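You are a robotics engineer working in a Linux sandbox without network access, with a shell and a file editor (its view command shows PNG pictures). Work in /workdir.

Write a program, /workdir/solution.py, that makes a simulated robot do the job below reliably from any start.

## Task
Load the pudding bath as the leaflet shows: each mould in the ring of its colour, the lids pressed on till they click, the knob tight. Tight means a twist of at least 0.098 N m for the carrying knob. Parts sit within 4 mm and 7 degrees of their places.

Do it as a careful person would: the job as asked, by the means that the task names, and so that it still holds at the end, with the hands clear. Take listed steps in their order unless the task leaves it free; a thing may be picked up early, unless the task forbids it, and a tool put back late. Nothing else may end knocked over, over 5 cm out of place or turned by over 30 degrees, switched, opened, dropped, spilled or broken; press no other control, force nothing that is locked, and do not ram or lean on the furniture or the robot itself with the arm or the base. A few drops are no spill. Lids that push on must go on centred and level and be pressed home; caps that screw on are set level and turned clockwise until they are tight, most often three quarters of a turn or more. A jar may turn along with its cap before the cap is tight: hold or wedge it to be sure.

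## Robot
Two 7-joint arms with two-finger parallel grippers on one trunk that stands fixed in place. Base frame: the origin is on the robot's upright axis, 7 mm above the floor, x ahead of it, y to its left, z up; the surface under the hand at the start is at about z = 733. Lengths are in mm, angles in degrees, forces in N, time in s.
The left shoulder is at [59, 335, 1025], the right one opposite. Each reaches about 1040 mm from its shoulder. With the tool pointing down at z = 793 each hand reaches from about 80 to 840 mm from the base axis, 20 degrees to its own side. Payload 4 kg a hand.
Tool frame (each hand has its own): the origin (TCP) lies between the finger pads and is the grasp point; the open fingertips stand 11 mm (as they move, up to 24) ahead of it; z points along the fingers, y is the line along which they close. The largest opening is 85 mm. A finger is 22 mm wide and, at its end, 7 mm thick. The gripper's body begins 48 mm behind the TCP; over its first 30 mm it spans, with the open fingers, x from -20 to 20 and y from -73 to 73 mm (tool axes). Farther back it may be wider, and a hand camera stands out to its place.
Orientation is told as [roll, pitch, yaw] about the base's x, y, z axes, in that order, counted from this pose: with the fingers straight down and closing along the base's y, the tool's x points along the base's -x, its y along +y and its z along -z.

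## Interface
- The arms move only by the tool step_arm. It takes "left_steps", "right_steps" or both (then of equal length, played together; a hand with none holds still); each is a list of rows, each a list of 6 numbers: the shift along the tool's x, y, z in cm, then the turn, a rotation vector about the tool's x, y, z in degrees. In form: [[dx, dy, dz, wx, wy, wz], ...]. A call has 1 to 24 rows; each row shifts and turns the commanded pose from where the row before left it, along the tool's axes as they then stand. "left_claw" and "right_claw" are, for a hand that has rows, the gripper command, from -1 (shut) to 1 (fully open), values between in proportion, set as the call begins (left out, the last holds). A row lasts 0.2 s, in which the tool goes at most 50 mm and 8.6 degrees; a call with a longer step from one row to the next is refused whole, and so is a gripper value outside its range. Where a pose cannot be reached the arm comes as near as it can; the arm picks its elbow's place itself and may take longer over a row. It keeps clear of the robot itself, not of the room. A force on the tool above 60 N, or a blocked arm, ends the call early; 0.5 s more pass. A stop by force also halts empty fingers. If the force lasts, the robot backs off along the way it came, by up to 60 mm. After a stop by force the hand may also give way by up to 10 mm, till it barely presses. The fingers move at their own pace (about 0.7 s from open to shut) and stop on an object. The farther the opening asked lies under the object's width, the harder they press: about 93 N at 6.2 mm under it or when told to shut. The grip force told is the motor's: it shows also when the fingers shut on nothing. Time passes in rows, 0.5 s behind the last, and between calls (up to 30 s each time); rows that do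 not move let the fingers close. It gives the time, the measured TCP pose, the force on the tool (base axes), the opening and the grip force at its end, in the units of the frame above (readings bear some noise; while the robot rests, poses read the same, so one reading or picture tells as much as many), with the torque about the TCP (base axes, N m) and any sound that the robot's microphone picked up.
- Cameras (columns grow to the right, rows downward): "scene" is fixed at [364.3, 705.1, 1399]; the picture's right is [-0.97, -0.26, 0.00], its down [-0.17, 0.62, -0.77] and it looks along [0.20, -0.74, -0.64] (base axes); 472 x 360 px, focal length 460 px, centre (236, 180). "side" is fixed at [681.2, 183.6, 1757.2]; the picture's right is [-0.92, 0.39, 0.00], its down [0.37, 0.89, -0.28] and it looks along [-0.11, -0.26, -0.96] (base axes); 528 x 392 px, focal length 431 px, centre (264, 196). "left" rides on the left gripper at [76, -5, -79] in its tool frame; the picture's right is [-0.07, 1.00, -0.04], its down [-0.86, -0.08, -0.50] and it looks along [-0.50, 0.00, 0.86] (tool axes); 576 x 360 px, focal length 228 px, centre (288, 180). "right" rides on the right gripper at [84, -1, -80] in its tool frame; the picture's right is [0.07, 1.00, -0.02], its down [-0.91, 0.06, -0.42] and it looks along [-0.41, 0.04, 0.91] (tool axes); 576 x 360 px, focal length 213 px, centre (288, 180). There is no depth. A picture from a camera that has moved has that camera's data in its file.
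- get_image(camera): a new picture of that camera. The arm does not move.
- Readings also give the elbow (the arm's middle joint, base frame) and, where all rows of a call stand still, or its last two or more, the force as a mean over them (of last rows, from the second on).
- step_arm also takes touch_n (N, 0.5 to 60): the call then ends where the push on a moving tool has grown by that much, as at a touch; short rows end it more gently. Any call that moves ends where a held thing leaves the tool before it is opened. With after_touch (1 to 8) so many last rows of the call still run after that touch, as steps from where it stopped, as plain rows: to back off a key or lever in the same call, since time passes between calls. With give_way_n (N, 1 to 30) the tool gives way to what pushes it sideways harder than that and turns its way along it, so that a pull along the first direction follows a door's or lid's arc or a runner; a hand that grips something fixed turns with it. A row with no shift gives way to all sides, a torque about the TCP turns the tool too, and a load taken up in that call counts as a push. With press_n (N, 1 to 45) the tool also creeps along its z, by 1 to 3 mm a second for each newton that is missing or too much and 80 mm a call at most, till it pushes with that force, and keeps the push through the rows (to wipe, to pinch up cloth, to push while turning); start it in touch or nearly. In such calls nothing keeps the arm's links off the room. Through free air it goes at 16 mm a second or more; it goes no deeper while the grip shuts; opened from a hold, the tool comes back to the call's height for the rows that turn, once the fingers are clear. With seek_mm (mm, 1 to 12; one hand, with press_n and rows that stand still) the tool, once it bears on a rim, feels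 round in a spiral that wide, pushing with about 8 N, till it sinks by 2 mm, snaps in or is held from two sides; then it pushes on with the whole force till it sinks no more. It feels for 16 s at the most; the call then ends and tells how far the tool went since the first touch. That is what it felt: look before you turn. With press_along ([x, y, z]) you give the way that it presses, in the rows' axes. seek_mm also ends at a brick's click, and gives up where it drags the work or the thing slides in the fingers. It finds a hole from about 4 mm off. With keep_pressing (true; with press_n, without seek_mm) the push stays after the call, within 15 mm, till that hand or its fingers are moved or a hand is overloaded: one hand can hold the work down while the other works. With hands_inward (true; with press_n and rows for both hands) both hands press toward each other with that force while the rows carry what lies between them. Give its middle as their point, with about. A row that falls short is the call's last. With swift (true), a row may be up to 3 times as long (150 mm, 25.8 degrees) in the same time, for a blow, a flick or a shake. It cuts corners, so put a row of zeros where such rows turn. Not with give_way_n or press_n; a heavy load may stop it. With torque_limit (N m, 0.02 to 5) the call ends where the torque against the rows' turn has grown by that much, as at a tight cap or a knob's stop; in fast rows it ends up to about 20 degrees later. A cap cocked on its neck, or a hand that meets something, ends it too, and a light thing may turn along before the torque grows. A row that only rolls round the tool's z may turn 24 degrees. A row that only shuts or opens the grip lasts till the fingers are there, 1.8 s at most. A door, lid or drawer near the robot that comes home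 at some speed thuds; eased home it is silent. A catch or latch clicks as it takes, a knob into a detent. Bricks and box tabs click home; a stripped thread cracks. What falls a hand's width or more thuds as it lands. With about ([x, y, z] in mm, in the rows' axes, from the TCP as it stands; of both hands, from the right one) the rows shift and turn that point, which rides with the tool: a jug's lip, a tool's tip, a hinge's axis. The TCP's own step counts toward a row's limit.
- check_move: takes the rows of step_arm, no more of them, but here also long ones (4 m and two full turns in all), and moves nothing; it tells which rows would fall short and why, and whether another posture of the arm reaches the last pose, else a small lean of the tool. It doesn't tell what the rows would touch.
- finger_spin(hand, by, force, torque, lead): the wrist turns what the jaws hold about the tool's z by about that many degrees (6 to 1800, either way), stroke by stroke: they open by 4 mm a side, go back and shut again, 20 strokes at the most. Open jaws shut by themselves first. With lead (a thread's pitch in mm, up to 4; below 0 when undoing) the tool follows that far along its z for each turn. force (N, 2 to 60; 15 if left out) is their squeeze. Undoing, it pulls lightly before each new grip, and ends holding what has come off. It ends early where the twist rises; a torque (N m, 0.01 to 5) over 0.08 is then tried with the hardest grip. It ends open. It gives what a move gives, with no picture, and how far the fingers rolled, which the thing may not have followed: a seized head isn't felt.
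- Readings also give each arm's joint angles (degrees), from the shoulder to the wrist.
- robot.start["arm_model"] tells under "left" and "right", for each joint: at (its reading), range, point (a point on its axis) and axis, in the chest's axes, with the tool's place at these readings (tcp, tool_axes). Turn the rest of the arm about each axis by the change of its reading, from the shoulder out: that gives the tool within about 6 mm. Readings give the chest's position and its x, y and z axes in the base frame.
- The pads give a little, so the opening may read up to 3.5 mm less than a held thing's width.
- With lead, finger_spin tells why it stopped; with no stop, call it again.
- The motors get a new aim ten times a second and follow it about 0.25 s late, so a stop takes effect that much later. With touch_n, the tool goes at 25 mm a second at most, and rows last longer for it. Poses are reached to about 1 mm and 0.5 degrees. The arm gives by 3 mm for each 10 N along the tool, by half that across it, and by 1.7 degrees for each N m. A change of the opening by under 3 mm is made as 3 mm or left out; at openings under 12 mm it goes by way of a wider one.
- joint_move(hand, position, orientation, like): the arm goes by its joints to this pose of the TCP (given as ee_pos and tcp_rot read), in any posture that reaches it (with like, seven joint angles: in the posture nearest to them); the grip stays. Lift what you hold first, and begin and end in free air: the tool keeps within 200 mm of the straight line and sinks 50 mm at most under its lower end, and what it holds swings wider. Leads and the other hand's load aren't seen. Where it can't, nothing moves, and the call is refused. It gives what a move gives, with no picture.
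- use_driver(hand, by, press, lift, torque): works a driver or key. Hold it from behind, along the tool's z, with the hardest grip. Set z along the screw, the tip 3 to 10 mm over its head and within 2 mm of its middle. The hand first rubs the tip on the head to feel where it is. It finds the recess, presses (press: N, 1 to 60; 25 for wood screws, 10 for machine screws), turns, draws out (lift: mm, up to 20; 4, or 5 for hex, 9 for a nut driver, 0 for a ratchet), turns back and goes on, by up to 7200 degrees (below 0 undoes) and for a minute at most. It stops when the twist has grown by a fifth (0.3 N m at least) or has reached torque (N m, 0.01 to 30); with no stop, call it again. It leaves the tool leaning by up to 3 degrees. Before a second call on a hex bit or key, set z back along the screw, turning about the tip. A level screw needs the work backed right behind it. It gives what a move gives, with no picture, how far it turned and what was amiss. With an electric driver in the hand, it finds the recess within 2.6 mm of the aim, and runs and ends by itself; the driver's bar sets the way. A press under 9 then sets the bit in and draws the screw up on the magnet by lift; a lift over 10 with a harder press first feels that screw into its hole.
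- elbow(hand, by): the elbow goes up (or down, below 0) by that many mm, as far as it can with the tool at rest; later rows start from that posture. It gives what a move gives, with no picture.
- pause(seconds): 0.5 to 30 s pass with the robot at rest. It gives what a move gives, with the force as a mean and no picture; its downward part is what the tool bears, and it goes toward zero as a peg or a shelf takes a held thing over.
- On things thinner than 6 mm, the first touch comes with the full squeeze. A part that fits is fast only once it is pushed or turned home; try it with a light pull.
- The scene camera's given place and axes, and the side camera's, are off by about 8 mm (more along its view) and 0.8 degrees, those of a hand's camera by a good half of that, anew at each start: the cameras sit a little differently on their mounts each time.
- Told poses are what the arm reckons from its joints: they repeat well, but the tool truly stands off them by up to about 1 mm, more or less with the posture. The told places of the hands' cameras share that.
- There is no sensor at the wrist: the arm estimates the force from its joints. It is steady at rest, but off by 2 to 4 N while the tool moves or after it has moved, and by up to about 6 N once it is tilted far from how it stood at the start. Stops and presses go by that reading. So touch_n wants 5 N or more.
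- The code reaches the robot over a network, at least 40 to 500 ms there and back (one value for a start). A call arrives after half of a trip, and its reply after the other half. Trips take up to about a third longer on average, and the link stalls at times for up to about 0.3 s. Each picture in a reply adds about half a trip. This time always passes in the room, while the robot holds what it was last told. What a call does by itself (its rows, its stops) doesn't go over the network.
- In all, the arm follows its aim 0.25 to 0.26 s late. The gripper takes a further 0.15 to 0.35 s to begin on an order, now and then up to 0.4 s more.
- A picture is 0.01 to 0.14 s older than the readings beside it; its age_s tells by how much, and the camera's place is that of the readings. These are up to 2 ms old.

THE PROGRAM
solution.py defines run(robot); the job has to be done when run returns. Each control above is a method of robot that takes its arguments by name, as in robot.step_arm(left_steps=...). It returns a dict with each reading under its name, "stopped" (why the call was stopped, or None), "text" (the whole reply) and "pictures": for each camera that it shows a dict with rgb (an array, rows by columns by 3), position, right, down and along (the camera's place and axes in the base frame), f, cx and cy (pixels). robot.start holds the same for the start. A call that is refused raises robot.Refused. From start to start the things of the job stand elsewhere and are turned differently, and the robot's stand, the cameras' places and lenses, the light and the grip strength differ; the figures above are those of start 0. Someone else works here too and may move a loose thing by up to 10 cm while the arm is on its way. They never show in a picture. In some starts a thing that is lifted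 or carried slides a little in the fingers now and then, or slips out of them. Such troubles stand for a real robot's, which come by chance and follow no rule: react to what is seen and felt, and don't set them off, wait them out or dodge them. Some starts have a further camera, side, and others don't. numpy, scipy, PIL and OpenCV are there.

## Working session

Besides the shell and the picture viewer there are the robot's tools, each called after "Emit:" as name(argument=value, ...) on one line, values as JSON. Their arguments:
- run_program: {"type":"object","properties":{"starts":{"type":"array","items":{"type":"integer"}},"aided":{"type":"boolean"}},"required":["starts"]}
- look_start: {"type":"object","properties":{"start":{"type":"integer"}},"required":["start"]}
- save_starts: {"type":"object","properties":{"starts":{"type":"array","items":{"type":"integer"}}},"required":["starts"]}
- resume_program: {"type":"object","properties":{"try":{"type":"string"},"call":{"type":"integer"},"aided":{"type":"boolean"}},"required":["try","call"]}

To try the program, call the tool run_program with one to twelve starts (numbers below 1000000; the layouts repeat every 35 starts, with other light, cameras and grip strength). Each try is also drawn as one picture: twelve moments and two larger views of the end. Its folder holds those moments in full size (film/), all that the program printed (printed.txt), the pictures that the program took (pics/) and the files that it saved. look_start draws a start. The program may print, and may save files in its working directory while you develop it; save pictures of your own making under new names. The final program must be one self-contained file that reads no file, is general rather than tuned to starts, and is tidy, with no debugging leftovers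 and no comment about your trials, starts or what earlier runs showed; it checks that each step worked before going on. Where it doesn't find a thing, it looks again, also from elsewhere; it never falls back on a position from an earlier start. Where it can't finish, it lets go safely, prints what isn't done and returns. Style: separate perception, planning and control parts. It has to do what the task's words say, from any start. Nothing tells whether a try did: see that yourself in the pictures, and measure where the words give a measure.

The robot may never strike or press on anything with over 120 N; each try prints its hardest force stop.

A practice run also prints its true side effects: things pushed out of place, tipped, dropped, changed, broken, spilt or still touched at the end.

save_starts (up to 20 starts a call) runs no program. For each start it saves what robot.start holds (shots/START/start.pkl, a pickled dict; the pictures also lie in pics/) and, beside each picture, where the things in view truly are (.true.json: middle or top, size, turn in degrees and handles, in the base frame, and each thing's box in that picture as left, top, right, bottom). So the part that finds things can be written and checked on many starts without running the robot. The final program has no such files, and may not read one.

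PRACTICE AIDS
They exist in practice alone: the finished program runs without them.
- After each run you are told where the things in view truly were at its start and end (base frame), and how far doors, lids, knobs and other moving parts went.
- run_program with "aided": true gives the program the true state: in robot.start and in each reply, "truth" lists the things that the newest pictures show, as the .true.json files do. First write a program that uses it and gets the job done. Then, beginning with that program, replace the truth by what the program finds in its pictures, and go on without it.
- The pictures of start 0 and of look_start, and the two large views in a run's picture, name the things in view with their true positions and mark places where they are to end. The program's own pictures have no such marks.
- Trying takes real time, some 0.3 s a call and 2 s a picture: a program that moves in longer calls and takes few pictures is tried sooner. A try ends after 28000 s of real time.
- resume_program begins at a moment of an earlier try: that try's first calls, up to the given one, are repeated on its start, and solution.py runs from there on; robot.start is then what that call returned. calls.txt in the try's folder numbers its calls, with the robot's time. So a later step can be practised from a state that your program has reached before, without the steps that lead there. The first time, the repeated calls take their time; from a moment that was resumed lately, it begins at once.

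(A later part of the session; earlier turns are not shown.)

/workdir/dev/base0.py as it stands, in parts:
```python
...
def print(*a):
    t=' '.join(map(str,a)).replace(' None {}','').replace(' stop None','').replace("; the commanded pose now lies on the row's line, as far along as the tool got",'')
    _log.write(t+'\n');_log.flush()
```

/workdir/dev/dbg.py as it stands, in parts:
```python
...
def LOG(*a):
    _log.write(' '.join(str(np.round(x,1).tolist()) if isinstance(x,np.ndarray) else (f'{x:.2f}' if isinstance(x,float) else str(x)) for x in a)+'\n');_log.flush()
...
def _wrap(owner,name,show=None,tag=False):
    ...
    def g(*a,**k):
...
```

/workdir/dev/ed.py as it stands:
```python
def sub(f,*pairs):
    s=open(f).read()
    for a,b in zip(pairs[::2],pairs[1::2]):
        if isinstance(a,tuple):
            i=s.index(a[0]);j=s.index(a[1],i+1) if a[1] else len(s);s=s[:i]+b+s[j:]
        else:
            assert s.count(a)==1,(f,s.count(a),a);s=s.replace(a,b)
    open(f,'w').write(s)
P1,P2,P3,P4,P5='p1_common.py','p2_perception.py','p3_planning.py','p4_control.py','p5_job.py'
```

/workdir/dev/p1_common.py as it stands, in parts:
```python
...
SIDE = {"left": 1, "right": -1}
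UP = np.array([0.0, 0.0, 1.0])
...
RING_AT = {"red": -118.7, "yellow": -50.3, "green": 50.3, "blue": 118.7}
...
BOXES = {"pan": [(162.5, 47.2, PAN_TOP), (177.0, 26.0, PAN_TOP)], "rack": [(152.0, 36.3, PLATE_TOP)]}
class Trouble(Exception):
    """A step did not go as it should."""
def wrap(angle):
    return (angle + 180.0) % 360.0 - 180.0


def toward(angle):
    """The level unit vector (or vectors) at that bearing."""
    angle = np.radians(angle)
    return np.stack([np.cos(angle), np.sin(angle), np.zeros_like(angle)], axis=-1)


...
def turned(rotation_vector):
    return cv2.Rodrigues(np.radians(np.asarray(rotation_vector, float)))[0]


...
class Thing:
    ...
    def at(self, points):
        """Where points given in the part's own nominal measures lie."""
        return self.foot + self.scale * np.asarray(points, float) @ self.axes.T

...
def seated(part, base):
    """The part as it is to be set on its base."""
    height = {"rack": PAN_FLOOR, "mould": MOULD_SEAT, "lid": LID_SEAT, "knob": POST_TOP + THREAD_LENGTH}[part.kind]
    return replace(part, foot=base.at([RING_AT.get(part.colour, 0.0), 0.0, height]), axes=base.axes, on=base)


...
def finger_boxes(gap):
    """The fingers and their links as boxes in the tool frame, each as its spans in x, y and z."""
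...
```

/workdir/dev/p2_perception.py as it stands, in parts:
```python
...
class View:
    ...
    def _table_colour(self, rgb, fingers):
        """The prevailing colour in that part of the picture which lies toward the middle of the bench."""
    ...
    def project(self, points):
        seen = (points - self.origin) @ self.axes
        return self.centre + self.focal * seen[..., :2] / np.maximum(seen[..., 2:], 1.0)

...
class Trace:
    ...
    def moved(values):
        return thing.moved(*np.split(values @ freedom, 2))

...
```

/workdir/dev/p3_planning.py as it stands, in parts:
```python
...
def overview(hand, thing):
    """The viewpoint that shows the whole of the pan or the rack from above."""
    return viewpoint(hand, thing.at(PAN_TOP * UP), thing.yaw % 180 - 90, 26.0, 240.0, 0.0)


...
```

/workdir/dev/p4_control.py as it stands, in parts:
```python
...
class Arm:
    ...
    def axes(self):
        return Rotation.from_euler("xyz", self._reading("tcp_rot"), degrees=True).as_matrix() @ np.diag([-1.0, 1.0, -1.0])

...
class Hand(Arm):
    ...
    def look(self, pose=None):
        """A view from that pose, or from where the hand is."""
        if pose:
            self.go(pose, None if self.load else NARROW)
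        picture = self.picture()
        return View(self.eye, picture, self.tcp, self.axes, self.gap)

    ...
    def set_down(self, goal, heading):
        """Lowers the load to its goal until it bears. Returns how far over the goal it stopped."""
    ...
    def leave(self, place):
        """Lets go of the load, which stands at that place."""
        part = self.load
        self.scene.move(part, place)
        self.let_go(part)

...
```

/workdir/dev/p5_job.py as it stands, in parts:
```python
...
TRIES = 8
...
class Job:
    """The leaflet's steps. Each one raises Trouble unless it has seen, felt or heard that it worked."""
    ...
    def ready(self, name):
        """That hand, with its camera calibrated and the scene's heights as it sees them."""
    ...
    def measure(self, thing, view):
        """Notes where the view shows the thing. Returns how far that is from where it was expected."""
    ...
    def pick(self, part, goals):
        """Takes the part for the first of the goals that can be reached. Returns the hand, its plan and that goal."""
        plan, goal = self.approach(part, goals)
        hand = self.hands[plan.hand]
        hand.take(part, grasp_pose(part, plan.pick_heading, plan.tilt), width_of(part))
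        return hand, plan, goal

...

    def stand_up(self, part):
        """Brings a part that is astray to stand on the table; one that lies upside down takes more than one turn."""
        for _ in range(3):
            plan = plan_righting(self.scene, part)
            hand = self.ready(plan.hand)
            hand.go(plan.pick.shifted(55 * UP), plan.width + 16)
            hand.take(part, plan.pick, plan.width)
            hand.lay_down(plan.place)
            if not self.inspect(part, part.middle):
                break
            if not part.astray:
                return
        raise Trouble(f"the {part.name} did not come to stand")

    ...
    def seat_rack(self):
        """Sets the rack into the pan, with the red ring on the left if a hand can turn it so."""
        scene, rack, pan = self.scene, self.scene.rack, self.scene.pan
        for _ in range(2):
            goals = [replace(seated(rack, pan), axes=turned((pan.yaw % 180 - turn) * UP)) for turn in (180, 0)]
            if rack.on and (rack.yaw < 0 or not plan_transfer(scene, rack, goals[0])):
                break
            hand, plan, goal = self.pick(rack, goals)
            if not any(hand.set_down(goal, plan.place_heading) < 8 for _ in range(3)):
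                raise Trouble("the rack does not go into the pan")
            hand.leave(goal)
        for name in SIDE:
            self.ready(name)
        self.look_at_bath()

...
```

```bash
cd /workdir/dev; sed -n 60,307p p2_perception.py; cat dbg.py; cat ev.py; cat track.py
```

```text
class Eye:
    """What is known of a hand camera: how it sits off its told place, and the table's height as it sees it."""
    offset: np.ndarray = field(default_factory=lambda: np.zeros(6))
    table: float = USUAL_TABLE
    calibrated: bool = False


class View:
    """A hand camera's picture, balanced so that the table is a grey of 1, with the fingers blanked out."""

    def __init__(self, eye, picture, tcp, axes, gap):
        self.eye, self.focal = eye, picture["f"]
        self.centre = np.array([picture["cx"], picture["cy"]]) - 0.5
        self.told_origin = np.array(picture["position"], float)
        told = np.array([picture["right"], picture["down"], picture["along"]], float).T
        self.told_axes = Rotation.from_matrix(told).as_matrix()
        rgb = np.asarray(picture["rgb"], np.float32) + 1
        fingers = np.zeros(rgb.shape[:2], np.uint8)
        for box in finger_boxes(gap):
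            corners = self.project(tcp + np.array(list(itertools.product(*box))) @ axes.T)
            cv2.fillConvexPoly(fingers, cv2.convexHull(np.rint(corners).astype(np.int32)), 1)
        fingers = cv2.dilate(fingers, np.ones((3, 3) if eye.calibrated else (19, 19))) > 0
        self.rgb = (rgb / self._table_colour(rgb, fingers)).astype(np.float32)
        self.rgb[fingers] = np.nan

    def _table_colour(self, rgb, fingers):
        """The prevailing colour in that part of the picture which lies toward the middle of the bench."""
        rows, cols = (index[::7] for index in np.nonzero(~fingers))
        away = np.linalg.norm(self.on_level(np.stack([cols, rows], axis=1), self.eye.table)[:, :2] - BENCH_MIDDLE, axis=1)
        colours = rgb[rows, cols][away <= np.percentile(away, 60)]
        light = colours @ GREY
        lit = light >= np.percentile(light, 30)
        return np.median(colours[lit] / light[lit, None], axis=0) * np.percentile(light, 58)

    @property
    def origin(self):
        return self.told_origin + self.told_axes @ self.eye.offset[:3]

    @property
    def axes(self):
        return self.told_axes @ turned(self.eye.offset[3:])

    def project(self, points):
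        seen = (points - self.origin) @ self.axes
        return self.centre + self.focal * seen[..., :2] / np.maximum(seen[..., 2:], 1.0)

    def on_level(self, pixels, z):
        """The points at height z that the pixels show."""
        rays = np.insert((pixels - self.centre) / self.focal, 2, 1.0, axis=-1) @ self.axes.T
        return self.origin + rays * (z - self.origin[2]) / np.minimum(rays[..., 2:], -1e-3)

    def sample(self, pixels):
        """The colours at a table of pixel places; NaN where the picture shows nothing of the scene."""
        return cv2.remap(self.rgb, pixels.astype(np.float32), None, cv2.INTER_LINEAR, borderValue=(np.nan,) * 3)

    def colours(self, points):
        return self.sample(self.project(points)[None])[0]

    def shows(self, point):
        return np.isfinite(self.colours(point + circle(20.0, 0.0, 6))).all()

    def from_above(self, grid, z):
        """The picture laid onto the level plane at height z."""
        return self.sample(self.project(grid.points + z * UP))

    def hidden(self, points, things):
        """Which of the points lie behind the round solids of the things."""
        hidden, rays = np.zeros(len(points), bool), (self.origin - points)[:, None]
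        for thing in things:
            middles, radii = thing.discs()
            share = (middles - points[:, None]) @ thing.axes[:, 2] / (rays @ thing.axes[:, 2] + 1e-9)
            miss = np.linalg.norm(points[:, None] + share[..., None] * rays - middles, axis=-1)
            hidden |= ((share > 0) & (miss < radii + 2.0)).any(axis=1)
        return hidden


# ---- Measuring: a part's edges are traced in the pictures and its pose is fitted to them.

def stronger(weights):
    """An edge at which this mix of the colour channels is stronger inside than outside."""
    return lambda inside, outside: (inside - outside) @ np.asarray(weights)


def darker(inside, outside):
    return 0.3 * np.log((outside @ GREY + 0.1) / (inside @ GREY + 0.1))


def browner(inside, outside):
    return (inside - outside) @ (2 * tint(HUE["knob"]) - 0.25 * GREY)


def different(inside, outside):
    return 0.6 * np.linalg.norm(inside - outside, axis=-1)


def rim(thing, view, radius, near_z, far_z, about=(0.0, 0.0, 0.0)):
    """A circle in the thing's frame whose side toward the camera lies at another height than the rest."""
    camera = (view.origin - thing.at(about)) @ thing.axes / thing.scale
    return about + radius * OUT + np.where(OUT @ camera > radius, near_z, far_z)[:, None] * UP


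def oblong(length, width, z, corner, side_step, end_step):
    """Points on an oblong of that half length and half width, less its corners, and the anticlockwise directions there."""
    xs, ys = np.arange(corner - length, length - corner, side_step), np.arange(corner - width, width - corner, end_step)
    sides = [((x, sign * width, z), (-sign, 0, 0)) for sign in (1, -1) for x in xs]
    ends = [((sign * length, y, z), (0, sign, 0)) for sign in (1, -1) for y in ys]
    return np.array(sides + ends, float).transpose(1, 0, 2)


def contours(thing, view):
    """The edges that an upright thing shows, each as (points, anticlockwise directions, kind of edge) in its own frame."""
    if thing.kind == "rack":
        return [(circle(RING_RADIUS, PLATE_TOP) + [along, 0, 0], ROUND, stronger(tint(HUE[colour])))
                for colour, along in RING_AT.items()]
    if thing.kind == "pan":
        handles = [((sign * 177.0, y, PAN_TOP - 4), (0, sign, 0)) for sign in (1, -1) for y in range(-21, 22, 3)]
        return [(*oblong(157.8, 43.0, PAN_TOP, 13.0, 7.0, 4.0), darker), (*np.array(handles, float).transpose(1, 0, 2), darker)]
    if thing.kind == "mould":
        hollow = 0.0 if thing.colour == "yellow" else 3.3  # a yellow wall hardly differs from the pudding
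        edges = [(rim(thing, view, 23.4, MOULD_TOP, MOULD_TOP - hollow), ROUND, stronger(PUDDING[thing.colour or "blue"]))]
        if thing.colour:
            _, top, low_radius, top_radius = CONES["mould"][0]
            camera = (view.origin - thing.foot) @ thing.axes / thing.scale
            wall_shows = OUT @ camera > low_radius + (top_radius - low_radius) * camera[2] / top
            points = np.where(wall_shows[:, None], circle(low_radius, 0.0), circle(top_radius, top))
            clear = ~wall_shows | (thing.on is None)
            edges.append((points[clear], ROUND[clear], stronger(tint(HUE[thing.colour]))))
        return edges
    if thing.kind == "knob":
        return [(rim(thing, view, 14.8, KNOB_COLLAR - 2, KNOB_TOP - 1), ROUND, browner)]
    if thing.on is None:
        return [(circle(LID_RADIUS, LID_DECK), ROUND, stronger(GREY))]
    return [(rim(thing, view, LID_RADIUS, 0.0, LID_DECK), ROUND, different)]


def lid_rims(rack, view):
    """The edges of a rack whose rings lie under closed moulds."""
    return [(rim(rack, view, LID_RADIUS, 0.0, LID_DECK, (along, 0.0, MOULD_SEAT + LID_SEAT)), ROUND, different)
            for along in RING_AT.values()]


def plate_edges(rack, view):
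    """The edges of a rack's plate against the dark pan."""
    return [(*oblong(*BOXES["rack"][0], 3.0, 3.0, 1.5), stronger(GREY))]


def outline(part, view):
    """The edges of a round part that may lie any way up."""
    hulls, edges = [], []
    for z0, z1, r0, r1 in CONES[part.kind]:
        corners = np.concatenate([circle(r0, z0, 32), circle(r1, z1, 32)])
        pixels = view.project(part.at(corners)).astype(np.float32)
        order = cv2.convexHull(pixels, clockwise=True, returnPoints=False)[:, 0]
        hulls.append((corners[np.append(order, order[0])], pixels[order]))
    edge_kind = {"lid": different, "knob": browner}.get(part.kind) or stronger(tint(HUE[part.colour]))
    for corners, own in hulls:
        marks = np.cumsum([0.0, *np.linalg.norm(np.diff(corners, axis=0), axis=1)])
        points, ahead = (np.stack([np.interp(np.arange(0, marks[-1] - 1, 3.0) + step, marks, values) for values in corners.T], axis=1)
                         for step in (0.0, 0.5))
        outer = [all(hull is own or cv2.pointPolygonTest(hull, tuple(pixel), False) < 0 for _, hull in hulls)
                 for pixel in view.project(part.at(points))]
        if any(outer):
            edges.append((points[outer], (ahead - points)[outer], edge_kind))
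    if part.kind == "lid":
        from_over = (view.origin - part.foot) @ part.axes[:, 2] > 0
        edges.append(((circle(STEM_RADIUS, LID_TOP) if from_over else circle(MOULD_RADIUS + 0.5, 0.0))[::3], ROUND[::3], different))
    return edges


class Trace:
    """Where a view shows a thing's edges, sought within `reach` mm of where they are expected."""

    def __init__(self, view, thing, reach, others, edges=contours):
        self.view, self.expected, found = view, 0, []
        for model, ahead, edge_kind in edges(thing, view):
            pixels = view.project(thing.at(model))
            along = view.project(thing.at(model + ahead)) - pixels
            normals = along[:, ::-1] * [-1, 1] / (np.linalg.norm(along, axis=1, keepdims=True) + 1e-9)
            pixels_per_mm = view.focal / np.linalg.norm(view.origin - thing.at(model.mean(axis=0)))
            span, self.tolerance = max(1.5, reach * pixels_per_mm), max(0.9, 0.7 * pixels_per_mm) * max(1.0, reach / 2.5)
            steps = np.arange(-span - 1, span + 1.01, 0.25)
            profile = view.sample(pixels[:, None] + steps[:, None] * normals[:, None])
            fall = edge_kind(profile[:, :-8], profile[:, 8:])
            shown = np.isfinite(fall).all(axis=1) & ~view.hidden(thing.at(model), others)
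            fall = np.nan_to_num(fall)
            peak, height = fall.argmax(axis=1)[:, None], fall.max(axis=1)[:, None]
            crest = np.clip(fall - 0.7 * height, 0, None) * (np.abs(np.arange(fall.shape[1]) - peak) < 6)
            edge = pixels + normals * (crest @ steps[4:-4] / (crest.sum(axis=1) + 1e-9))[:, None]
            found.append(np.hstack([model, normals, edge])[shown & (height[:, 0] > 0.04)])
            self.expected += shown.sum()
        self.model, self.normals, self.pixels = np.split(np.vstack(found), [3, 5], axis=1)

    def misfit(self, thing):
        return ((self.view.project(thing.at(self.model)) - self.pixels) * self.normals).sum(axis=1)

    def agreement(self, thing):
        """The share of the expected edge points that lie where this thing would have them."""
        misfit = self.misfit(thing)
        swell = np.clip(np.median(misfit), -1, 1) if len(misfit) else 0.0
        return (np.abs(misfit - swell) < self.tolerance).sum() / max(self.expected, 30)


def fit(thing, views, freedom, others=(), reaches=(5.0, 2.5, 1.5), edges=contours):
    """The thing moved onto its edges in the views, and how well they agree (0 to 1).

    Each row of `freedom` is a way in which it may move: a shift and a turn.
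    """
    def moved(values):
        return thing.moved(*np.split(values @ freedom, 2))

    def misfit(values):
        trial = moved(values)
        return np.concatenate([trace.misfit(trial) for trace in traces] + [0.05 * values])

    for reach in reaches:
        traces = [Trace(view, thing, reach, others, edges) for view in views]
        thing = moved(least_squares(misfit, np.zeros(len(freedom)), loss="cauchy", f_scale=reach / 3).x)
    return thing, float(np.average([trace.agreement(thing) for trace in traces],
                                   weights=[trace.expected + 1 for trace in traces]))


def align(thing, view, others=(), edges=contours, reach=24.0):
    """The thing shifted within the reach and turned by up to 4 degrees to where most of its edges show."""
    shifts, trials = Grid.about(np.zeros(2), reach, 1.5).points.reshape(-1, 1, 3), []
    for turn in (0.0,) if thing.kind in FACE else np.arange(-4.0, 4.1, 0.8):
        trial, score = thing.moved(0.0, turn * UP), 0.0
        for model, ahead, edge_kind in edges(trial, view):
            sides = (view.sample(view.project(trial.at(model + step * np.cross(ahead, UP)) + shifts)) for step in (-1.8, 1.8))
            score = score + np.clip(np.nan_to_num(edge_kind(*sides)), -0.05, 0.2) @ ~view.hidden(trial.at(model), others)
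        trials.append((score.max(), trial.moved(shifts[score.argmax(), 0])))
    return max(trials, key=lambda trial: trial[0])[1]


def measure(thing, view, things):
    """The thing as the view shows it, near where it is expected; None if it is not there.

    The pan is sought farther, as it may have been pushed aside or turned.
    """
    if thing.kind == "rack" and sum(other.kind == "lid" and isinstance(other.on, Thing) for other in things) > 2:
        return measure_loaded(thing, view, things)
    others = [other for other in things if other is not thing or thing.kind == "rack"]
    searches = [(0, 10.0), (0, 110.0), *((turn, 24.0) for turn in (-24, -16, -8, 8, 16))] if thing.kind == "pan" else [(0, 24.0)]
    freedom = SLIDE if thing.kind in FACE else SLIDE_AND_TURN
    starts = [align(thing.moved(0.0, turn * UP), view, others, reach=reach) for turn, reach in searches]
    seen, agreement = max((fit(start, [view], freedom, others, (3.0, 2.0)) for start in starts), key=lambda trial: trial[1])
    return seen if agreement > 0.52 else None



# ---------------------------------------------------------------- DEV ONLY
import pickle as _pk, traceback as _tb, time as _time
_log=open('log.txt','w'); _REC=[]; _ST={'truth':{}, 'tag':'', 'n':0, 't':0,'last':[]}
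def LOG(*a):
    _log.write(' '.join(str(np.round(x,1).tolist()) if isinstance(x,np.ndarray) else (f'{x:.2f}' if isinstance(x,float) else str(x)) for x in a)+'\n');_log.flush()
def _short(n):
    return {'black iron pan':'pan','mould rack':'rack','mould lid':'lid','carrying knob':'knob'}.get(n,n.replace(' pudding mould',' mould'))
def TRUE(th):
    c=[t for t in _ST['last'] if _short(t['name'])==th.name]
    return min(c,key=lambda t:apart(t['centre'],th.foot)) if c else None
def CMP(th):
    t=TRUE(th); s=f"{th.name} {np.round(th.foot,1).tolist()} yaw {th.yaw:.1f} lean {th.lean:.1f}"
    if t: s+=f" | err {np.round(th.foot-np.r_[t['centre'][:2],t['foot_top_z'][0]],1).tolist()} tyaw {t['yaw']:.0f} ttilt {t['tilt']}"
    return s
_call=Link.call
def _c(self,name,**a):
    r=_call(self,name,**a);_ST['n']+=1;_ST['t']=r.get('t',_ST['t'])
    extra=[x[:110] for x in r['text'].split('\n') if x and not x.startswith(('left_','right_','chest','t:')) and 'joints allow' not in x and 'pics/' not in x and '.png' not in x]
    if name=='get_image':
        h=a['camera'];p=r['pictures'][h];_ST['last']=r.get('truth') or []
        _REC.append(dict(n=_ST['n'],hand=h,pic={k:v for k,v in p.items() if k!='rgb'},png=cv2.imencode('.png',p['rgb'])[1],tag=_ST['tag'],truth=r.get('truth'),
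            rd={k:v for k,v in self.readings.items() if k.startswith(('left_','right_'))}))
        LOG(f"   #{_ST['n']} pic {len(_REC)-1} {h}",[x for x in extra if 'heard' in x] or '')
    else:
        h='left' if 'left_steps' in a or a.get('hand')=='left' else 'right'
        o={k:v for k,v in a.items() if 'steps' not in k and 'claw' not in k and k!='press_along'}
        P=Arm(self,h).pose
        LOG(f"   #{_ST['n']} t{r['t']:.0f} {h[0]} x{len(a.get(h+'_steps',[]))}",P.tcp,f"h{P.heading:.1f} t{P.tilt:.1f} F",r[h+'_ft_force'],'Mz',r[h+'_moment'][2],'gap',r[h+'_finger_gap'],r[h+'_grasp_force'],o or '',extra or '')
    return r
Link.call=_c
def _wrap(owner,name,show=None,tag=False):
    f=getattr(owner,name) if owner else globals()[name]
    def g(*a,**k):
        if tag:
            old=_ST['tag'];_ST['tag']=(old+'/' if old else '')+name+''.join(':'+(x.name if isinstance(x,Thing) else x) for x in a[1:] if isinstance(x,(Thing,str)))
            LOG('>>',_ST['tag'])
        try: r=f(*a,**k)
        except Trouble as e:
            if not getattr(e,'_l',0): LOG('!! TROUBLE',name,e);e._l=1
            raise
        finally:
            if tag:_ST['tag']=old
        if show: LOG('  =',name,show(r,*a))
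        return r
    if owner: setattr(owner,name,g)
    else: globals()[name]=g
def _finish():
    _pk.dump(_REC,open('rec.pkl','wb'))
from lib import *
for run in runs(*sys.argv[1:]):
    R=pickle.load(open(f'/workdir/runs/{run}/rec.pkl','rb'));tr=R[-1]['truth'] or [];d={short(t['name']):t for t in tr}
    L=open(f'/workdir/runs/{run}/log.txt').read().split('\n');o=[]
    for i,l in enumerate(L):
        if l.startswith('   #'): n=l.split()[0]
        if '!!' in l: o.append(n+' '+re.sub(r'.*!! (TROUBLE \w+ )?','',l)[:60])
        if m:=re.search(r"heard: ([^']*)",l):
            if m[1]!='snap': o.append(n+' '+m[0])
        if m:=re.search(r'measure_held (.*?) \[.*?err (\[.*?\]) tyaw \S+ ttilt (\d+) SEEN.*lean (\S+) . err (\[.*?\])',l):
            if np.linalg.norm(eval(m[2]))>2.8 or int(m[3])>1 or np.linalg.norm(eval(m[5]))>3: o.append(f'{n} SLID {m[1]} {m[2]} t{m[3]} seen t{m[4]} {m[5]}'.replace(', ',','))
        if 'refresh' in l and (b:={k:v for k,v in eval(l[l.index('{'):]).items() if v>20}): o.append(f'{n} MOVED {b}')
    print(run,' | '.join(o))
from lib import *
# track.py run name : where the thing truly was, picture by picture
R=pickle.load(open(f'/workdir/runs/{sys.argv[1]}/rec.pkl','rb'));last=None
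for i,r in enumerate(R):
    k=sorted((*t['centre'],t['tilt'])+((t['yaw'],) if sys.argv[2] in ('rack','pan','knob') else ()) for t in r['truth'] or [] if short(t['name'])==sys.argv[2])
    new=[x for x in k if last is None or all(np.abs(np.subtract(x,y)).max()>1 for y in last)]
    if new: print(i,'#%d'%r['n'],r['tag'][-40:],new);last=(last or [])*(sys.argv[2]=='lid')+new
```

```bash
cd /workdir/dev; python track.py 032_start78 pan | head -30; grep -n "pic\|Mishap\|set_down\|measure" ../runs/032_start78/log.txt | cut -c1-170 | head -70
```

```text
0 #5 survey [(661.0, -6.0, 761.0, 0, -84.0)]
32 #77 seat_rack/set_down:rack [(637.0, 33.0, 761.0, 0, -84.0)]
6:   #5 pic 0 left 
8:   #7 pic 1 left 
10:   #9 pic 2 left 
12:   #11 pic 3 left 
14:   #13 pic 4 left 
16:   #15 pic 5 left 
18:   #17 pic 6 left 
20:   #19 pic 7 left 
23:   #22 pic 8 right 
25:   #24 pic 9 right 
27:   #26 pic 10 right 
29:   #28 pic 11 right 
31:   #30 pic 12 right 
33:   #32 pic 13 right 
35:   #34 pic 14 right 
37:   #36 pic 15 right 
40:   #39 pic 16 left 
42:   #41 pic 17 left 
44:   #43 pic 18 left 
46:   #45 pic 19 left 
48:   #47 pic 20 left 
50:   #49 pic 21 left 
52:   #51 pic 22 left 
56:   #54 pic 23 left 
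57:  = measure pan [660.6, -6.8, 742.0] yaw -84.1 lean 0.0 | err [-0.4, -0.8, -0.0] tyaw -84 ttilt 0
74:   #57 pic 24 right 
76:   #59 pic 25 right 
78:   #61 pic 26 right 
80:   #63 pic 27 right 
82:   #65 pic 28 right 
84:   #67 pic 29 right 
86:   #69 pic 30 right 
89:   #71 pic 31 right 
90:  = measure rack [755.7, 4.2, 742.0] yaw -83.2 lean 0.0 | err [0.7, 0.2, -0.0] tyaw -83 ttilt 0
91:  = approach Transfer(hand='right', tilt=20.0, pick_heading=np.float64(60.0), place_heading=np.float64(59.13930124216421), cost=np.float64(6.8327191021341305)) rack [7
96:>> seat_rack/set_down:rack
98:   #77 pic 32 right 
99:  = measure_held rack [660.2, -6.6, 798.3] yaw -84.3 lean 0.3 | err [1.2, 0.4, 0.3] tyaw -84 ttilt 0 SEEN  -84.2 lean 0.5 | err [1.2, 0.4, 0.8] tyaw -84 ttilt 0
105:  = set_down 30.4
106:>> seat_rack/set_down:rack
108:   #84 pic 33 right 
109:  = measure_held rack [660.4, -7.3, 798.1] yaw -83.8 lean 0.4 | err [0.4, 0.7, 0.1] tyaw -84 ttilt 0 SEEN  -83.7 lean 0.1 | err [0.7, 0.7, 0.2] tyaw -84 ttilt 0
115:  = set_down 30.5
116:>> seat_rack/set_down:rack
118:   #91 pic 34 right 
119:  = measure_held rack [659.8, -7.5, 798.2] yaw -84.4 lean 0.4 | err [0.8, 0.5, 1.2] tyaw -84 ttilt 0 SEEN  -84.3 lean 0.2 | err [1.2, 0.4, 1.0] tyaw -84 ttilt 0
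125:  = set_down 29.9
137:   #106 pic 35 left 
139:   #108 pic 36 left 
141:   #110 pic 37 left 
143:   #112 pic 38 left 
145:   #114 pic 39 left 
147:   #116 pic 40 left 
149:   #118 pic 41 left 
151:   #120 pic 42 left 
154:   #123 pic 43 right 
156:   #125 pic 44 right 
158:   #127 pic 45 right 
160:   #129 pic 46 right 
162:   #131 pic 47 right 
164:   #133 pic 48 right 
166:   #135 pic 49 right 
168:   #137 pic 50 right 
171:   #140 pic 51 left 
172:  = measure pan [636.5, 31.9, 742.0] yaw -84.1 lean 0.0 | err [-0.5, -1.1, -1.0] tyaw -84 ttilt 0
188:   #142 pic 52 left 
189:  = measure rack [755.4, 3.5, 742.7] yaw -82.8 lean 0.0 | err [0.4, -0.5, 0.7] tyaw -83 ttilt 0
190:  = approach Transfer(hand='left', tilt=20.0, pick_heading=np.float64(-60.0), place_heading=np.float64(-61.297824424264036), cost=np.float64(6.762370029538924)) rack 
195:>> seat_rack/set_down:rack
197:   #148 pic 53 left 
```

```bash
cd /workdir/dev; cat show.py; python show.py 1 2 032_start78:31,32,52,53; sed -n 1,53p p1_common.py; sed -n 84,172p p1_common.py
```

```text
from lib import *
# show.py scale cols run:idx,idx run:...
k=float(sys.argv[1]);ims=[]
for a in sys.argv[3:]:
    run,idx=a.split(':');R=load(run)
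    for i in (eval(f'list(range({idx.replace("-",",")}))') if '-' in idx[1:] else map(int,idx.split(','))):
        im=cv2.resize(R[i]['pic']['rgb'],None,fx=k,fy=k,interpolation=cv2.INTER_AREA if k<1 else cv2.INTER_CUBIC);cv2.putText(im,f"{run} {i} {R[i]['tag'][-30:]}",(3,12),0,.4,(255,255,0));ims.append(im)
save(ims,int(sys.argv[2]),'/workdir/dev/a.png')
"""Load the pudding bath: rack into the pan, moulds into their rings, lids on, knob tight.

Lengths are in mm and angles in degrees, in the robot's base frame. The parts of this file:
  model       the shapes of the kit and of the hand
  perception  finds and measures the things in the pictures of the hand cameras
  planning    chooses hands, grasps, viewpoints and ways
  control     moves the arms and reads what they feel and hear
  job         the leaflet's steps, each of them checked
"""
import itertools
from collections import Counter
from dataclasses import dataclass, field, replace
from functools import partial
from typing import NamedTuple

import cv2
import numpy as np
from scipy.optimize import least_squares
from scipy.spatial.transform import Rotation

# ======================================================================================
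# Model
# ======================================================================================

SIDE = {"left": 1, "right": -1}
UP = np.array([0.0, 0.0, 1.0])
USUAL_TABLE = 740.0
BENCH = ((260.0, -600.0), (960.0, 520.0))  # corners of the area in which things are sought
BENCH_MIDDLE = (560.0, -80.0)

# The kit at its nominal size. All parts are larger or smaller by one factor, which is measured.
RING_AT = {"red": -118.7, "yellow": -50.3, "green": 50.3, "blue": 118.7}
RING_RADIUS = 30.4
PLATE_TOP = 26.8
POST_RADIUS, POST_TOP, STUD_TOP = 8.0, 86.0, 97.6
PAN_FLOOR, PAN_TOP = 6.0, 40.0
MOULD_RADIUS, MOULD_TOP, MOULD_SEAT = 26.0, 50.0, 7.0
LID_RADIUS, LID_DECK, STEM_RADIUS, LID_TOP, LID_SEAT = 29.5, 9.0, 8.0, 26.0, 43.5
KNOB_RADIUS, KNOB_COLLAR, KNOB_TOP = 15.5, 8.0, 27.7
THREAD_LENGTH, THREAD_PITCH = 8.0, 1.25

# Round parts as stacks of cones: (bottom, top, radius at the bottom, radius at the top).
CONES = {
    "pan": [],
    "rack": [(PLATE_TOP, POST_TOP, POST_RADIUS, POST_RADIUS), (POST_TOP, STUD_TOP, 4.0, 4.0)],
    "mould": [(0.0, MOULD_TOP, 20.0, MOULD_RADIUS)],
    "lid": [(0.0, LID_DECK, LID_RADIUS, LID_RADIUS), (LID_DECK, LID_TOP, STEM_RADIUS, STEM_RADIUS)],
    "knob": [(KNOB_COLLAR, KNOB_TOP, KNOB_RADIUS, KNOB_RADIUS), (0.0, KNOB_COLLAR, 11.7, 11.7)],
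}
# Long parts as boxes: (half length, half width, top).
BOXES = {"pan": [(162.5, 47.2, PAN_TOP), (177.0, 26.0, PAN_TOP)], "rack": [(152.0, 36.3, PLATE_TOP)]}



@dataclass(eq=False)
class Thing:
    """A part of the kit. Its foot is the middle of its underside; `on` is the part that bears it."""
    kind: str
    foot: np.ndarray
    scale: float
    axes: np.ndarray = field(default_factory=lambda: np.eye(3))
    colour: str = ""
    on: "Thing" = None
    astray: bool = False  # it has fallen, and is not known to stand upright on the table

    @property
    def name(self):
        return f"{self.colour} {self.kind}".strip()

    @property
    def yaw(self):
        return bearing(self.axes[:, 0])

    @property
    def lean(self):
        return float(np.degrees(np.arccos(np.clip(self.axes[2, 2], -1, 1))))

    @property
    def middle(self):
        return self.at(max((top for _, top, _, _ in CONES[self.kind]), default=PAN_TOP) / 2 * UP)

    @property
    def bottom(self):
        middles, radii = self.discs()
        return float((middles[:, 2] - radii * np.sin(np.radians(self.lean))).min())

    @property
    def top(self):
        return max(top for _, top in columns(self.foot, self))

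    def slant(self, heading):
        """How far its top leans away from that bearing."""
        return float(np.degrees(np.arctan2(-self.axes[:, 2] @ toward(heading), self.axes[2, 2])))

    def discs(self):
        """Its round solids cut into slices: their middles and radii."""
        slices = np.reshape([cut for z0, z1, r0, r1 in CONES[self.kind]
                             for cut in np.linspace((z0, r0), (z1, r1), int((z1 - z0) / 6) + 2)], (-1, 2))
        return self.at(slices[:, :1] * UP), slices[:, 1] * self.scale

    def at(self, points):
        """Where points given in the part's own nominal measures lie."""
        return self.foot + self.scale * np.asarray(points, float) @ self.axes.T

    def moved(self, shift, turn=(0.0, 0.0, 0.0)):
        return replace(self, foot=self.foot + shift, axes=turned(turn) @ self.axes)

    def tipped(self, lean, way):
        """The part with its middle where it is and its top leaning toward that bearing."""
        tipped = replace(self, axes=turned(lean * toward(way + 90)))
        return tipped.moved(self.middle - tipped.middle)


def seated(part, base):
    """The part as it is to be set on its base."""
    height = {"rack": PAN_FLOOR, "mould": MOULD_SEAT, "lid": LID_SEAT, "knob": POST_TOP + THREAD_LENGTH}[part.kind]
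    return replace(part, foot=base.at([RING_AT.get(part.colour, 0.0), 0.0, height]), axes=base.axes, on=base)


def columns(points, thing):
    """For each solid of a thing: how far beside it the points lie, and the height of its top."""
    if thing.astray:
        for middle, radius in zip(*thing.discs()):
            yield np.linalg.norm((points - middle)[..., :2], axis=-1) - radius, middle[2] + radius * np.sin(np.radians(thing.lean))
        return
    x, y, _ = np.moveaxis((points - thing.foot) @ turned(thing.yaw * UP), -1, 0)
    for _, top, *radii in CONES[thing.kind]:
        yield np.hypot(x, y) - max(radii) * thing.scale, thing.foot[2] + top * thing.scale
    for length, width, top in np.reshape(BOXES.get(thing.kind, []), (-1, 3)) * thing.scale:
        yield np.maximum(np.abs(x) - length, np.abs(y) - width), thing.foot[2] + top


def clearance(points, things):
    """The least distance from the points (the last axis but one) to any of the things."""
    least = np.full(points.shape[:-2], 100.0)
    for thing in things:
        for beside, top in columns(points, thing):
            over = points[..., 2] - top
            distance = np.where((beside > 0) & (over > 0), np.hypot(beside, over), np.maximum(beside, over))
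            least = np.minimum(least, distance.min(axis=-1))
    return least
```

View /workdir/dev/a.png

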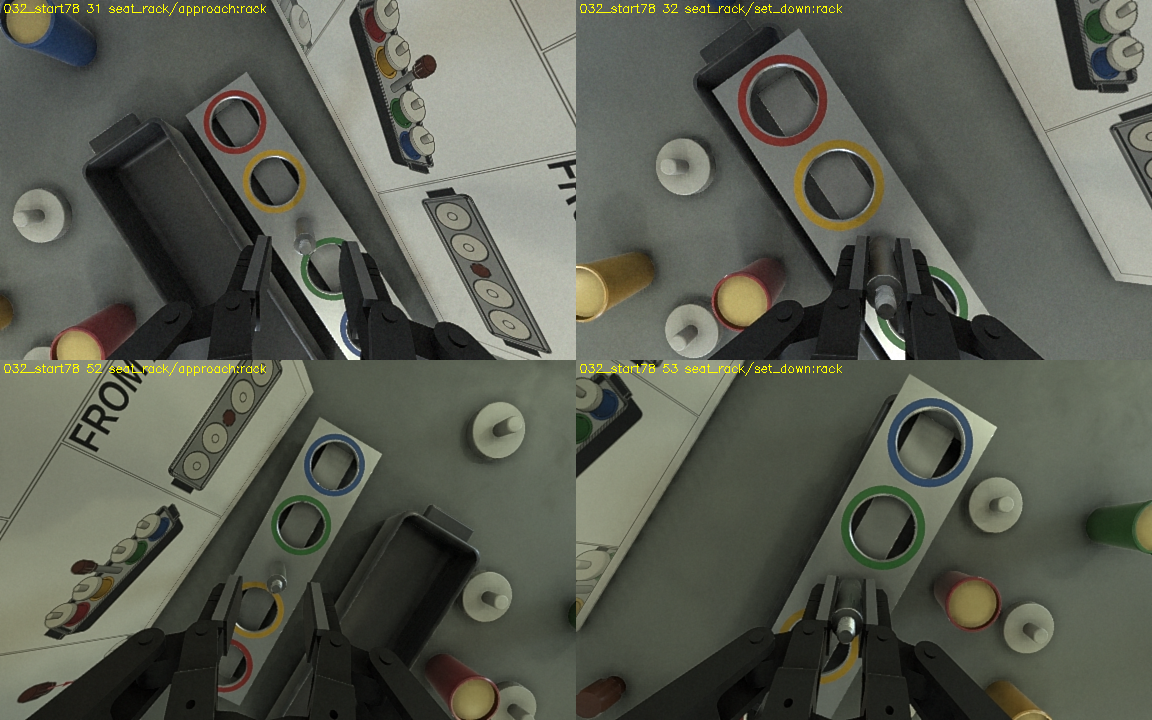

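```bash
cd /workdir/dev; cat ed.py build.sh; cat x_rack.py; grep -n "seated(" p*.py; sed -n '/^def finger_boxes/,$p' p1_common.py
```

```text
def sub(f,*pairs):
    s=open(f).read()
    for a,b in zip(pairs[::2],pairs[1::2]):
        if isinstance(a,tuple):
            i=s.index(a[0]);j=s.index(a[1],i+1) if a[1] else len(s);s=s[:i]+b+s[j:]
        else:
            assert s.count(a)==1,(f,s.count(a),a);s=s.replace(a,b)
    open(f,'w').write(s)
P1,P2,P3,P4,P5='p1_common.py','p2_perception.py','p3_planning.py','p4_control.py','p5_job.py'
cd /workdir/dev
if [ "$1" = final ]; then cat p[1-5]_*.py > ../solution.py; else cat p[1-5]_*.py dbg.py ${1:-x_job.py} > ../solution.py; fi
python -c "import ast;exec(open('/workdir/solution.py').read().replace(\"open('log.txt','w')\",'None'))" && wc -l ../solution.py
for _n in ['survey','seat_rack','seat_mould','close_mould','set_knob','tighten_knob','square_rack','nudge','approach','inspect','stand_up']: _wrap(Job,_n,tag=True)
for _n in ['set_down']: _wrap(Hand,_n,lambda r,*a:f'{r:.1f}',tag=True)
_rf=Scene.refresh
def _refresh(s,v,about):
    r=_rf(s,v,about)
    for p in s.loose():
        if p not in r and apart(p.foot,about)<1: LOG('!! MISS',CMP(p),len(_REC)-1)
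    return r
Scene.refresh=_refresh
_wrap(None,'measure',lambda r,t,*a:CMP(r) if r else '!! NONE '+CMP(t))
_wrap(Job,'survey',lambda r,s:''.join('\n      '+CMP(t) for t in s.scene.things()))
_wrap(Job,'approach',lambda r,s,p,g:f'{r[0]} {CMP(p)}')
_wrap(None,'measure_held',lambda r,l,*a:CMP(l)+' SEEN '+(CMP(r).split('yaw',1)[1] if r else '!! NONE'))
_wrap(Hand,'look_down_on',tag=True)
_wrap(None,'calibrate',lambda r,e,*a:f'{CMP(r)} s {r.scale:.4f} {e.offset.round(2)}')
_wrap(Scene,'refresh',lambda r,*a:{p.name:round(d,1) for p,d in r.items()})
_wrap(None,'find_fallen',lambda r,*a:[CMP(t) for t in r[:3]])
_wrap(None,'plan_righting',lambda r,s,p:f'!! RIGHT {p.name} {p.lean:.0f} {r.hand[0]} h{r.pick.heading:.0f} t{r.pick.tilt:.0f} > h{r.place.heading:.0f} t{r.place.tilt:.0f} c{r.cost:.0f}')
_wrap(None,'sits',lambda r,t,*a:('' if r else '!! NOSIT ')+CMP(t))
_wrap(Arm,'untwist',lambda r,a:'!! UNTWIST '+str(a._reading('joint angles').round()))
_run=run
def run(robot):
    t0=_time.process_time()
    try:_run(robot)
    except Exception as e:
        LOG(_tb.format_exc());print('EXC',repr(e),_ST['n'])
    finally:
        _finish();print('calls',_ST['n'],'pics',len(_REC),'cpu',round(_time.process_time()-t0))
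_wrap(None,'fit_rack',lambda r,*a:'!! FITRACK '+(CMP(r) if r else 'None'))
_pick=Job.pick;_D={}
def _p(job,part,goals):
    hand,plan,goal=r=_pick(job,part,goals);sc=job.scene
    if 'home' not in _D: _D.update(home=replace(part),rng=np.random.default_rng(int(abs(job.link.robot.start['left_ee_pos'][0])*10)),drop=True)
    if _D['drop']:
        _D['drop']=False;f=_D['rng'].uniform(*RANGE[_D.get('k',0)]);h=_D['home']
        g=goal.moved((h.foot-goal.foot)*f/abs((h.foot-goal.foot)@goal.axes[:,1]),_D['rng'].uniform(-5,5)*UP);g.foot[2]=sc.table+53
        hand.go(setting_pose(hand.pose,part,g,plan.place_heading));LOG('!! DROP',f);print('drop',round(f));hand.set_gap(hand.gap+12)
    return r
Job.pick=_p
def _sl(job):
    rack=job.scene.rack
    if rack and rack.on and not _D.get('drop'):
        print('seated');_D['k']=_D.get('k',0)+1
        if _D['k']>=len(RANGE): return []
        _D['drop']=True;rack.on=None
    return [('rack%d'%_D.get('k',0),job.seat_rack)]
Job.steps_left=_sl;TRIES=3
RANGE=[(6,22),(22,42),(42,75)]
p1_common.py:144:def seated(part, base):
p5_job.py:154:            hand, plan, goal = self.pick(part, [seated(part, base), *free_spots(scene, part)])
p5_job.py:168:            seat = np.append(seated(part, base).foot[:2], scene.rack.at(MOULD_TOP * UP)[2])
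p5_job.py:173:            if hand.set_down(seated(part, base), plan.place_heading) < slack:
p5_job.py:177:        hand.leave(seated(part, base))
p5_job.py:214:            goals = [replace(seated(rack, pan), axes=turned((pan.yaw % 180 - turn) * UP)) for turn in (180, 0)]
p5_job.py:286:            ideal = seated(rack, pan).moved(0.0, 180 * np.round(wrap(rack.yaw - pan.yaw) / 180) * UP)
def finger_boxes(gap):
    """The fingers and their links as boxes in the tool frame, each as its spans in x, y and z."""
    tip, inner = fingertip(gap), gap / 2
    one_side = [(11, inner, inner + 8, tip - 20, tip),
                (11, inner, inner + 14, tip - 38, tip - 20),
                (15, inner, inner + 31, tip - 58, tip - 38),
                (20, 0, max(inner + 31, 60), -95, tip - 58)]
    return [((-x, x), (sign * y0, sign * y1), (z0, z1)) for x, y0, y1, z0, z1 in one_side for sign in (1, -1)]
```

```bash
cd /workdir/dev; cat > e1.py <<'EOF'
from ed import *
sub(P1,'''    """The part as it is to be set on its base."""
''','''    """The part as it is to be set on its base, whichever way round is nearer."""
''','''    return replace(part, foot=base.at([RING_AT.get(part.colour, 0.0), 0.0, height]), axes=base.axes, on=base)
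''','''    axes = turned(180 * np.round(wrap(part.yaw - base.yaw) / 180) * UP) @ base.axes
    return replace(part, foot=base.at([RING_AT.get(part.colour, 0.0), 0.0, height]), axes=axes, on=base)
''')
sub(P2,('''        fingers = np.zeros(rgb.shape[:2], np.uint8)
''','''    def _table_colour'''),'''        self.size = rgb.shape[:2]
        fingers = self._covered_by([tcp + np.array(list(itertools.product(*box))) @ axes.T for box in finger_boxes(gap)],
                                   3 if eye.calibrated else 19)
        self.rgb = (rgb / self._table_colour(rgb, fingers)).astype(np.float32)
        self.rgb[fingers] = np.nan

    def _covered_by(self, solids, swell):
        """The pixels that show these convex solids, each given by its corners."""
        covered = np.zeros(self.size, np.uint8)
        for corners in solids:
            cv2.fillConvexPoly(covered, cv2.convexHull(np.rint(self.project(corners)).astype(np.int32)), 1)
        return cv2.dilate(covered, np.ones((swell, swell))) > 0

    def blank_out(self, rack):
        length, width, top = BOXES["rack"][0]
        corners = rack.at(list(itertools.product((-length, length), (-width, width), (0.0, top))))
        self.rgb[self._covered_by([corners], 9)] = np.nan

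''')
sub(P5,('''            hand, plan, goal = self.pick(rack, goals)
''','''        for name in SIDE:
            self.ready(name)'''),'''            self.lower_rack(*self.pick(rack, goals))
''','''    def stand_up(self, part):''','''    def lower_rack(self, hand, plan, goal):
        """Sets the rack in the hand into the pan. Where it does not go in, the pan is sought anew."""
        pan = goal.on
        for _ in range(3):
            if hand.set_down(goal, plan.place_heading) < 8:
                hand.leave(goal)
                return
            view = hand.look(overview(hand.hand, pan))
            view.blank_out(hand.load)
            self.measure(pan, view)
            goal = seated(goal, pan)
        raise Trouble("the rack does not go into the pan")

    def stand_up(self, part):''','''            ideal = seated(rack, pan).moved(0.0, 180 * np.round(wrap(rack.yaw - pan.yaw) / 180) * UP)
''','''            ideal = seated(rack, pan)
''')
EOF
python e1.py
cp x_job.py x_pan.py; cat >> x_pan.py <<'EOF'
_lr=Job.lower_rack;_D={}
def _l(job,hand,plan,goal):
    sc=job.scene
    if 'rng' not in _D: _D.update(rng=np.random.default_rng(int(abs(job.link.robot.start['left_ee_pos'][0])*10)),fake=True,k=0)
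    if _D['fake']:
        _D['fake']=False;g=_D['rng'];d=g.uniform(*RANGE[_D['k']])*toward(g.uniform(0,360));t=g.uniform(-1,1)*(12 if _D['k']==0 else 0)
        sc.pan.foot=sc.pan.foot+d;sc.pan.axes=turned(t*UP)@sc.pan.axes;goal=seated(goal,sc.pan);LOG('!! FAKE',d,t);print('fake',d.round(),round(t))
    return _lr(job,hand,plan,goal)
Job.lower_rack=_l
_wrap(Job,'lower_rack',tag=True)
def _sl(job):
    rack=job.scene.rack
    if rack and rack.on and not _D.get('fake'):
        print('seated');_D['k']+=1
        if _D['k']>=len(RANGE): return []
        _D['fake']=True;rack.on=None
    return [('rack%d'%_D.get('k',0),job.seat_rack)]
Job.steps_left=_sl;TRIES=3
RANGE=[(20,100),(8,70)]
EOF
sh build.sh x_pan.py
```

```text
2008 ../solution.py
```

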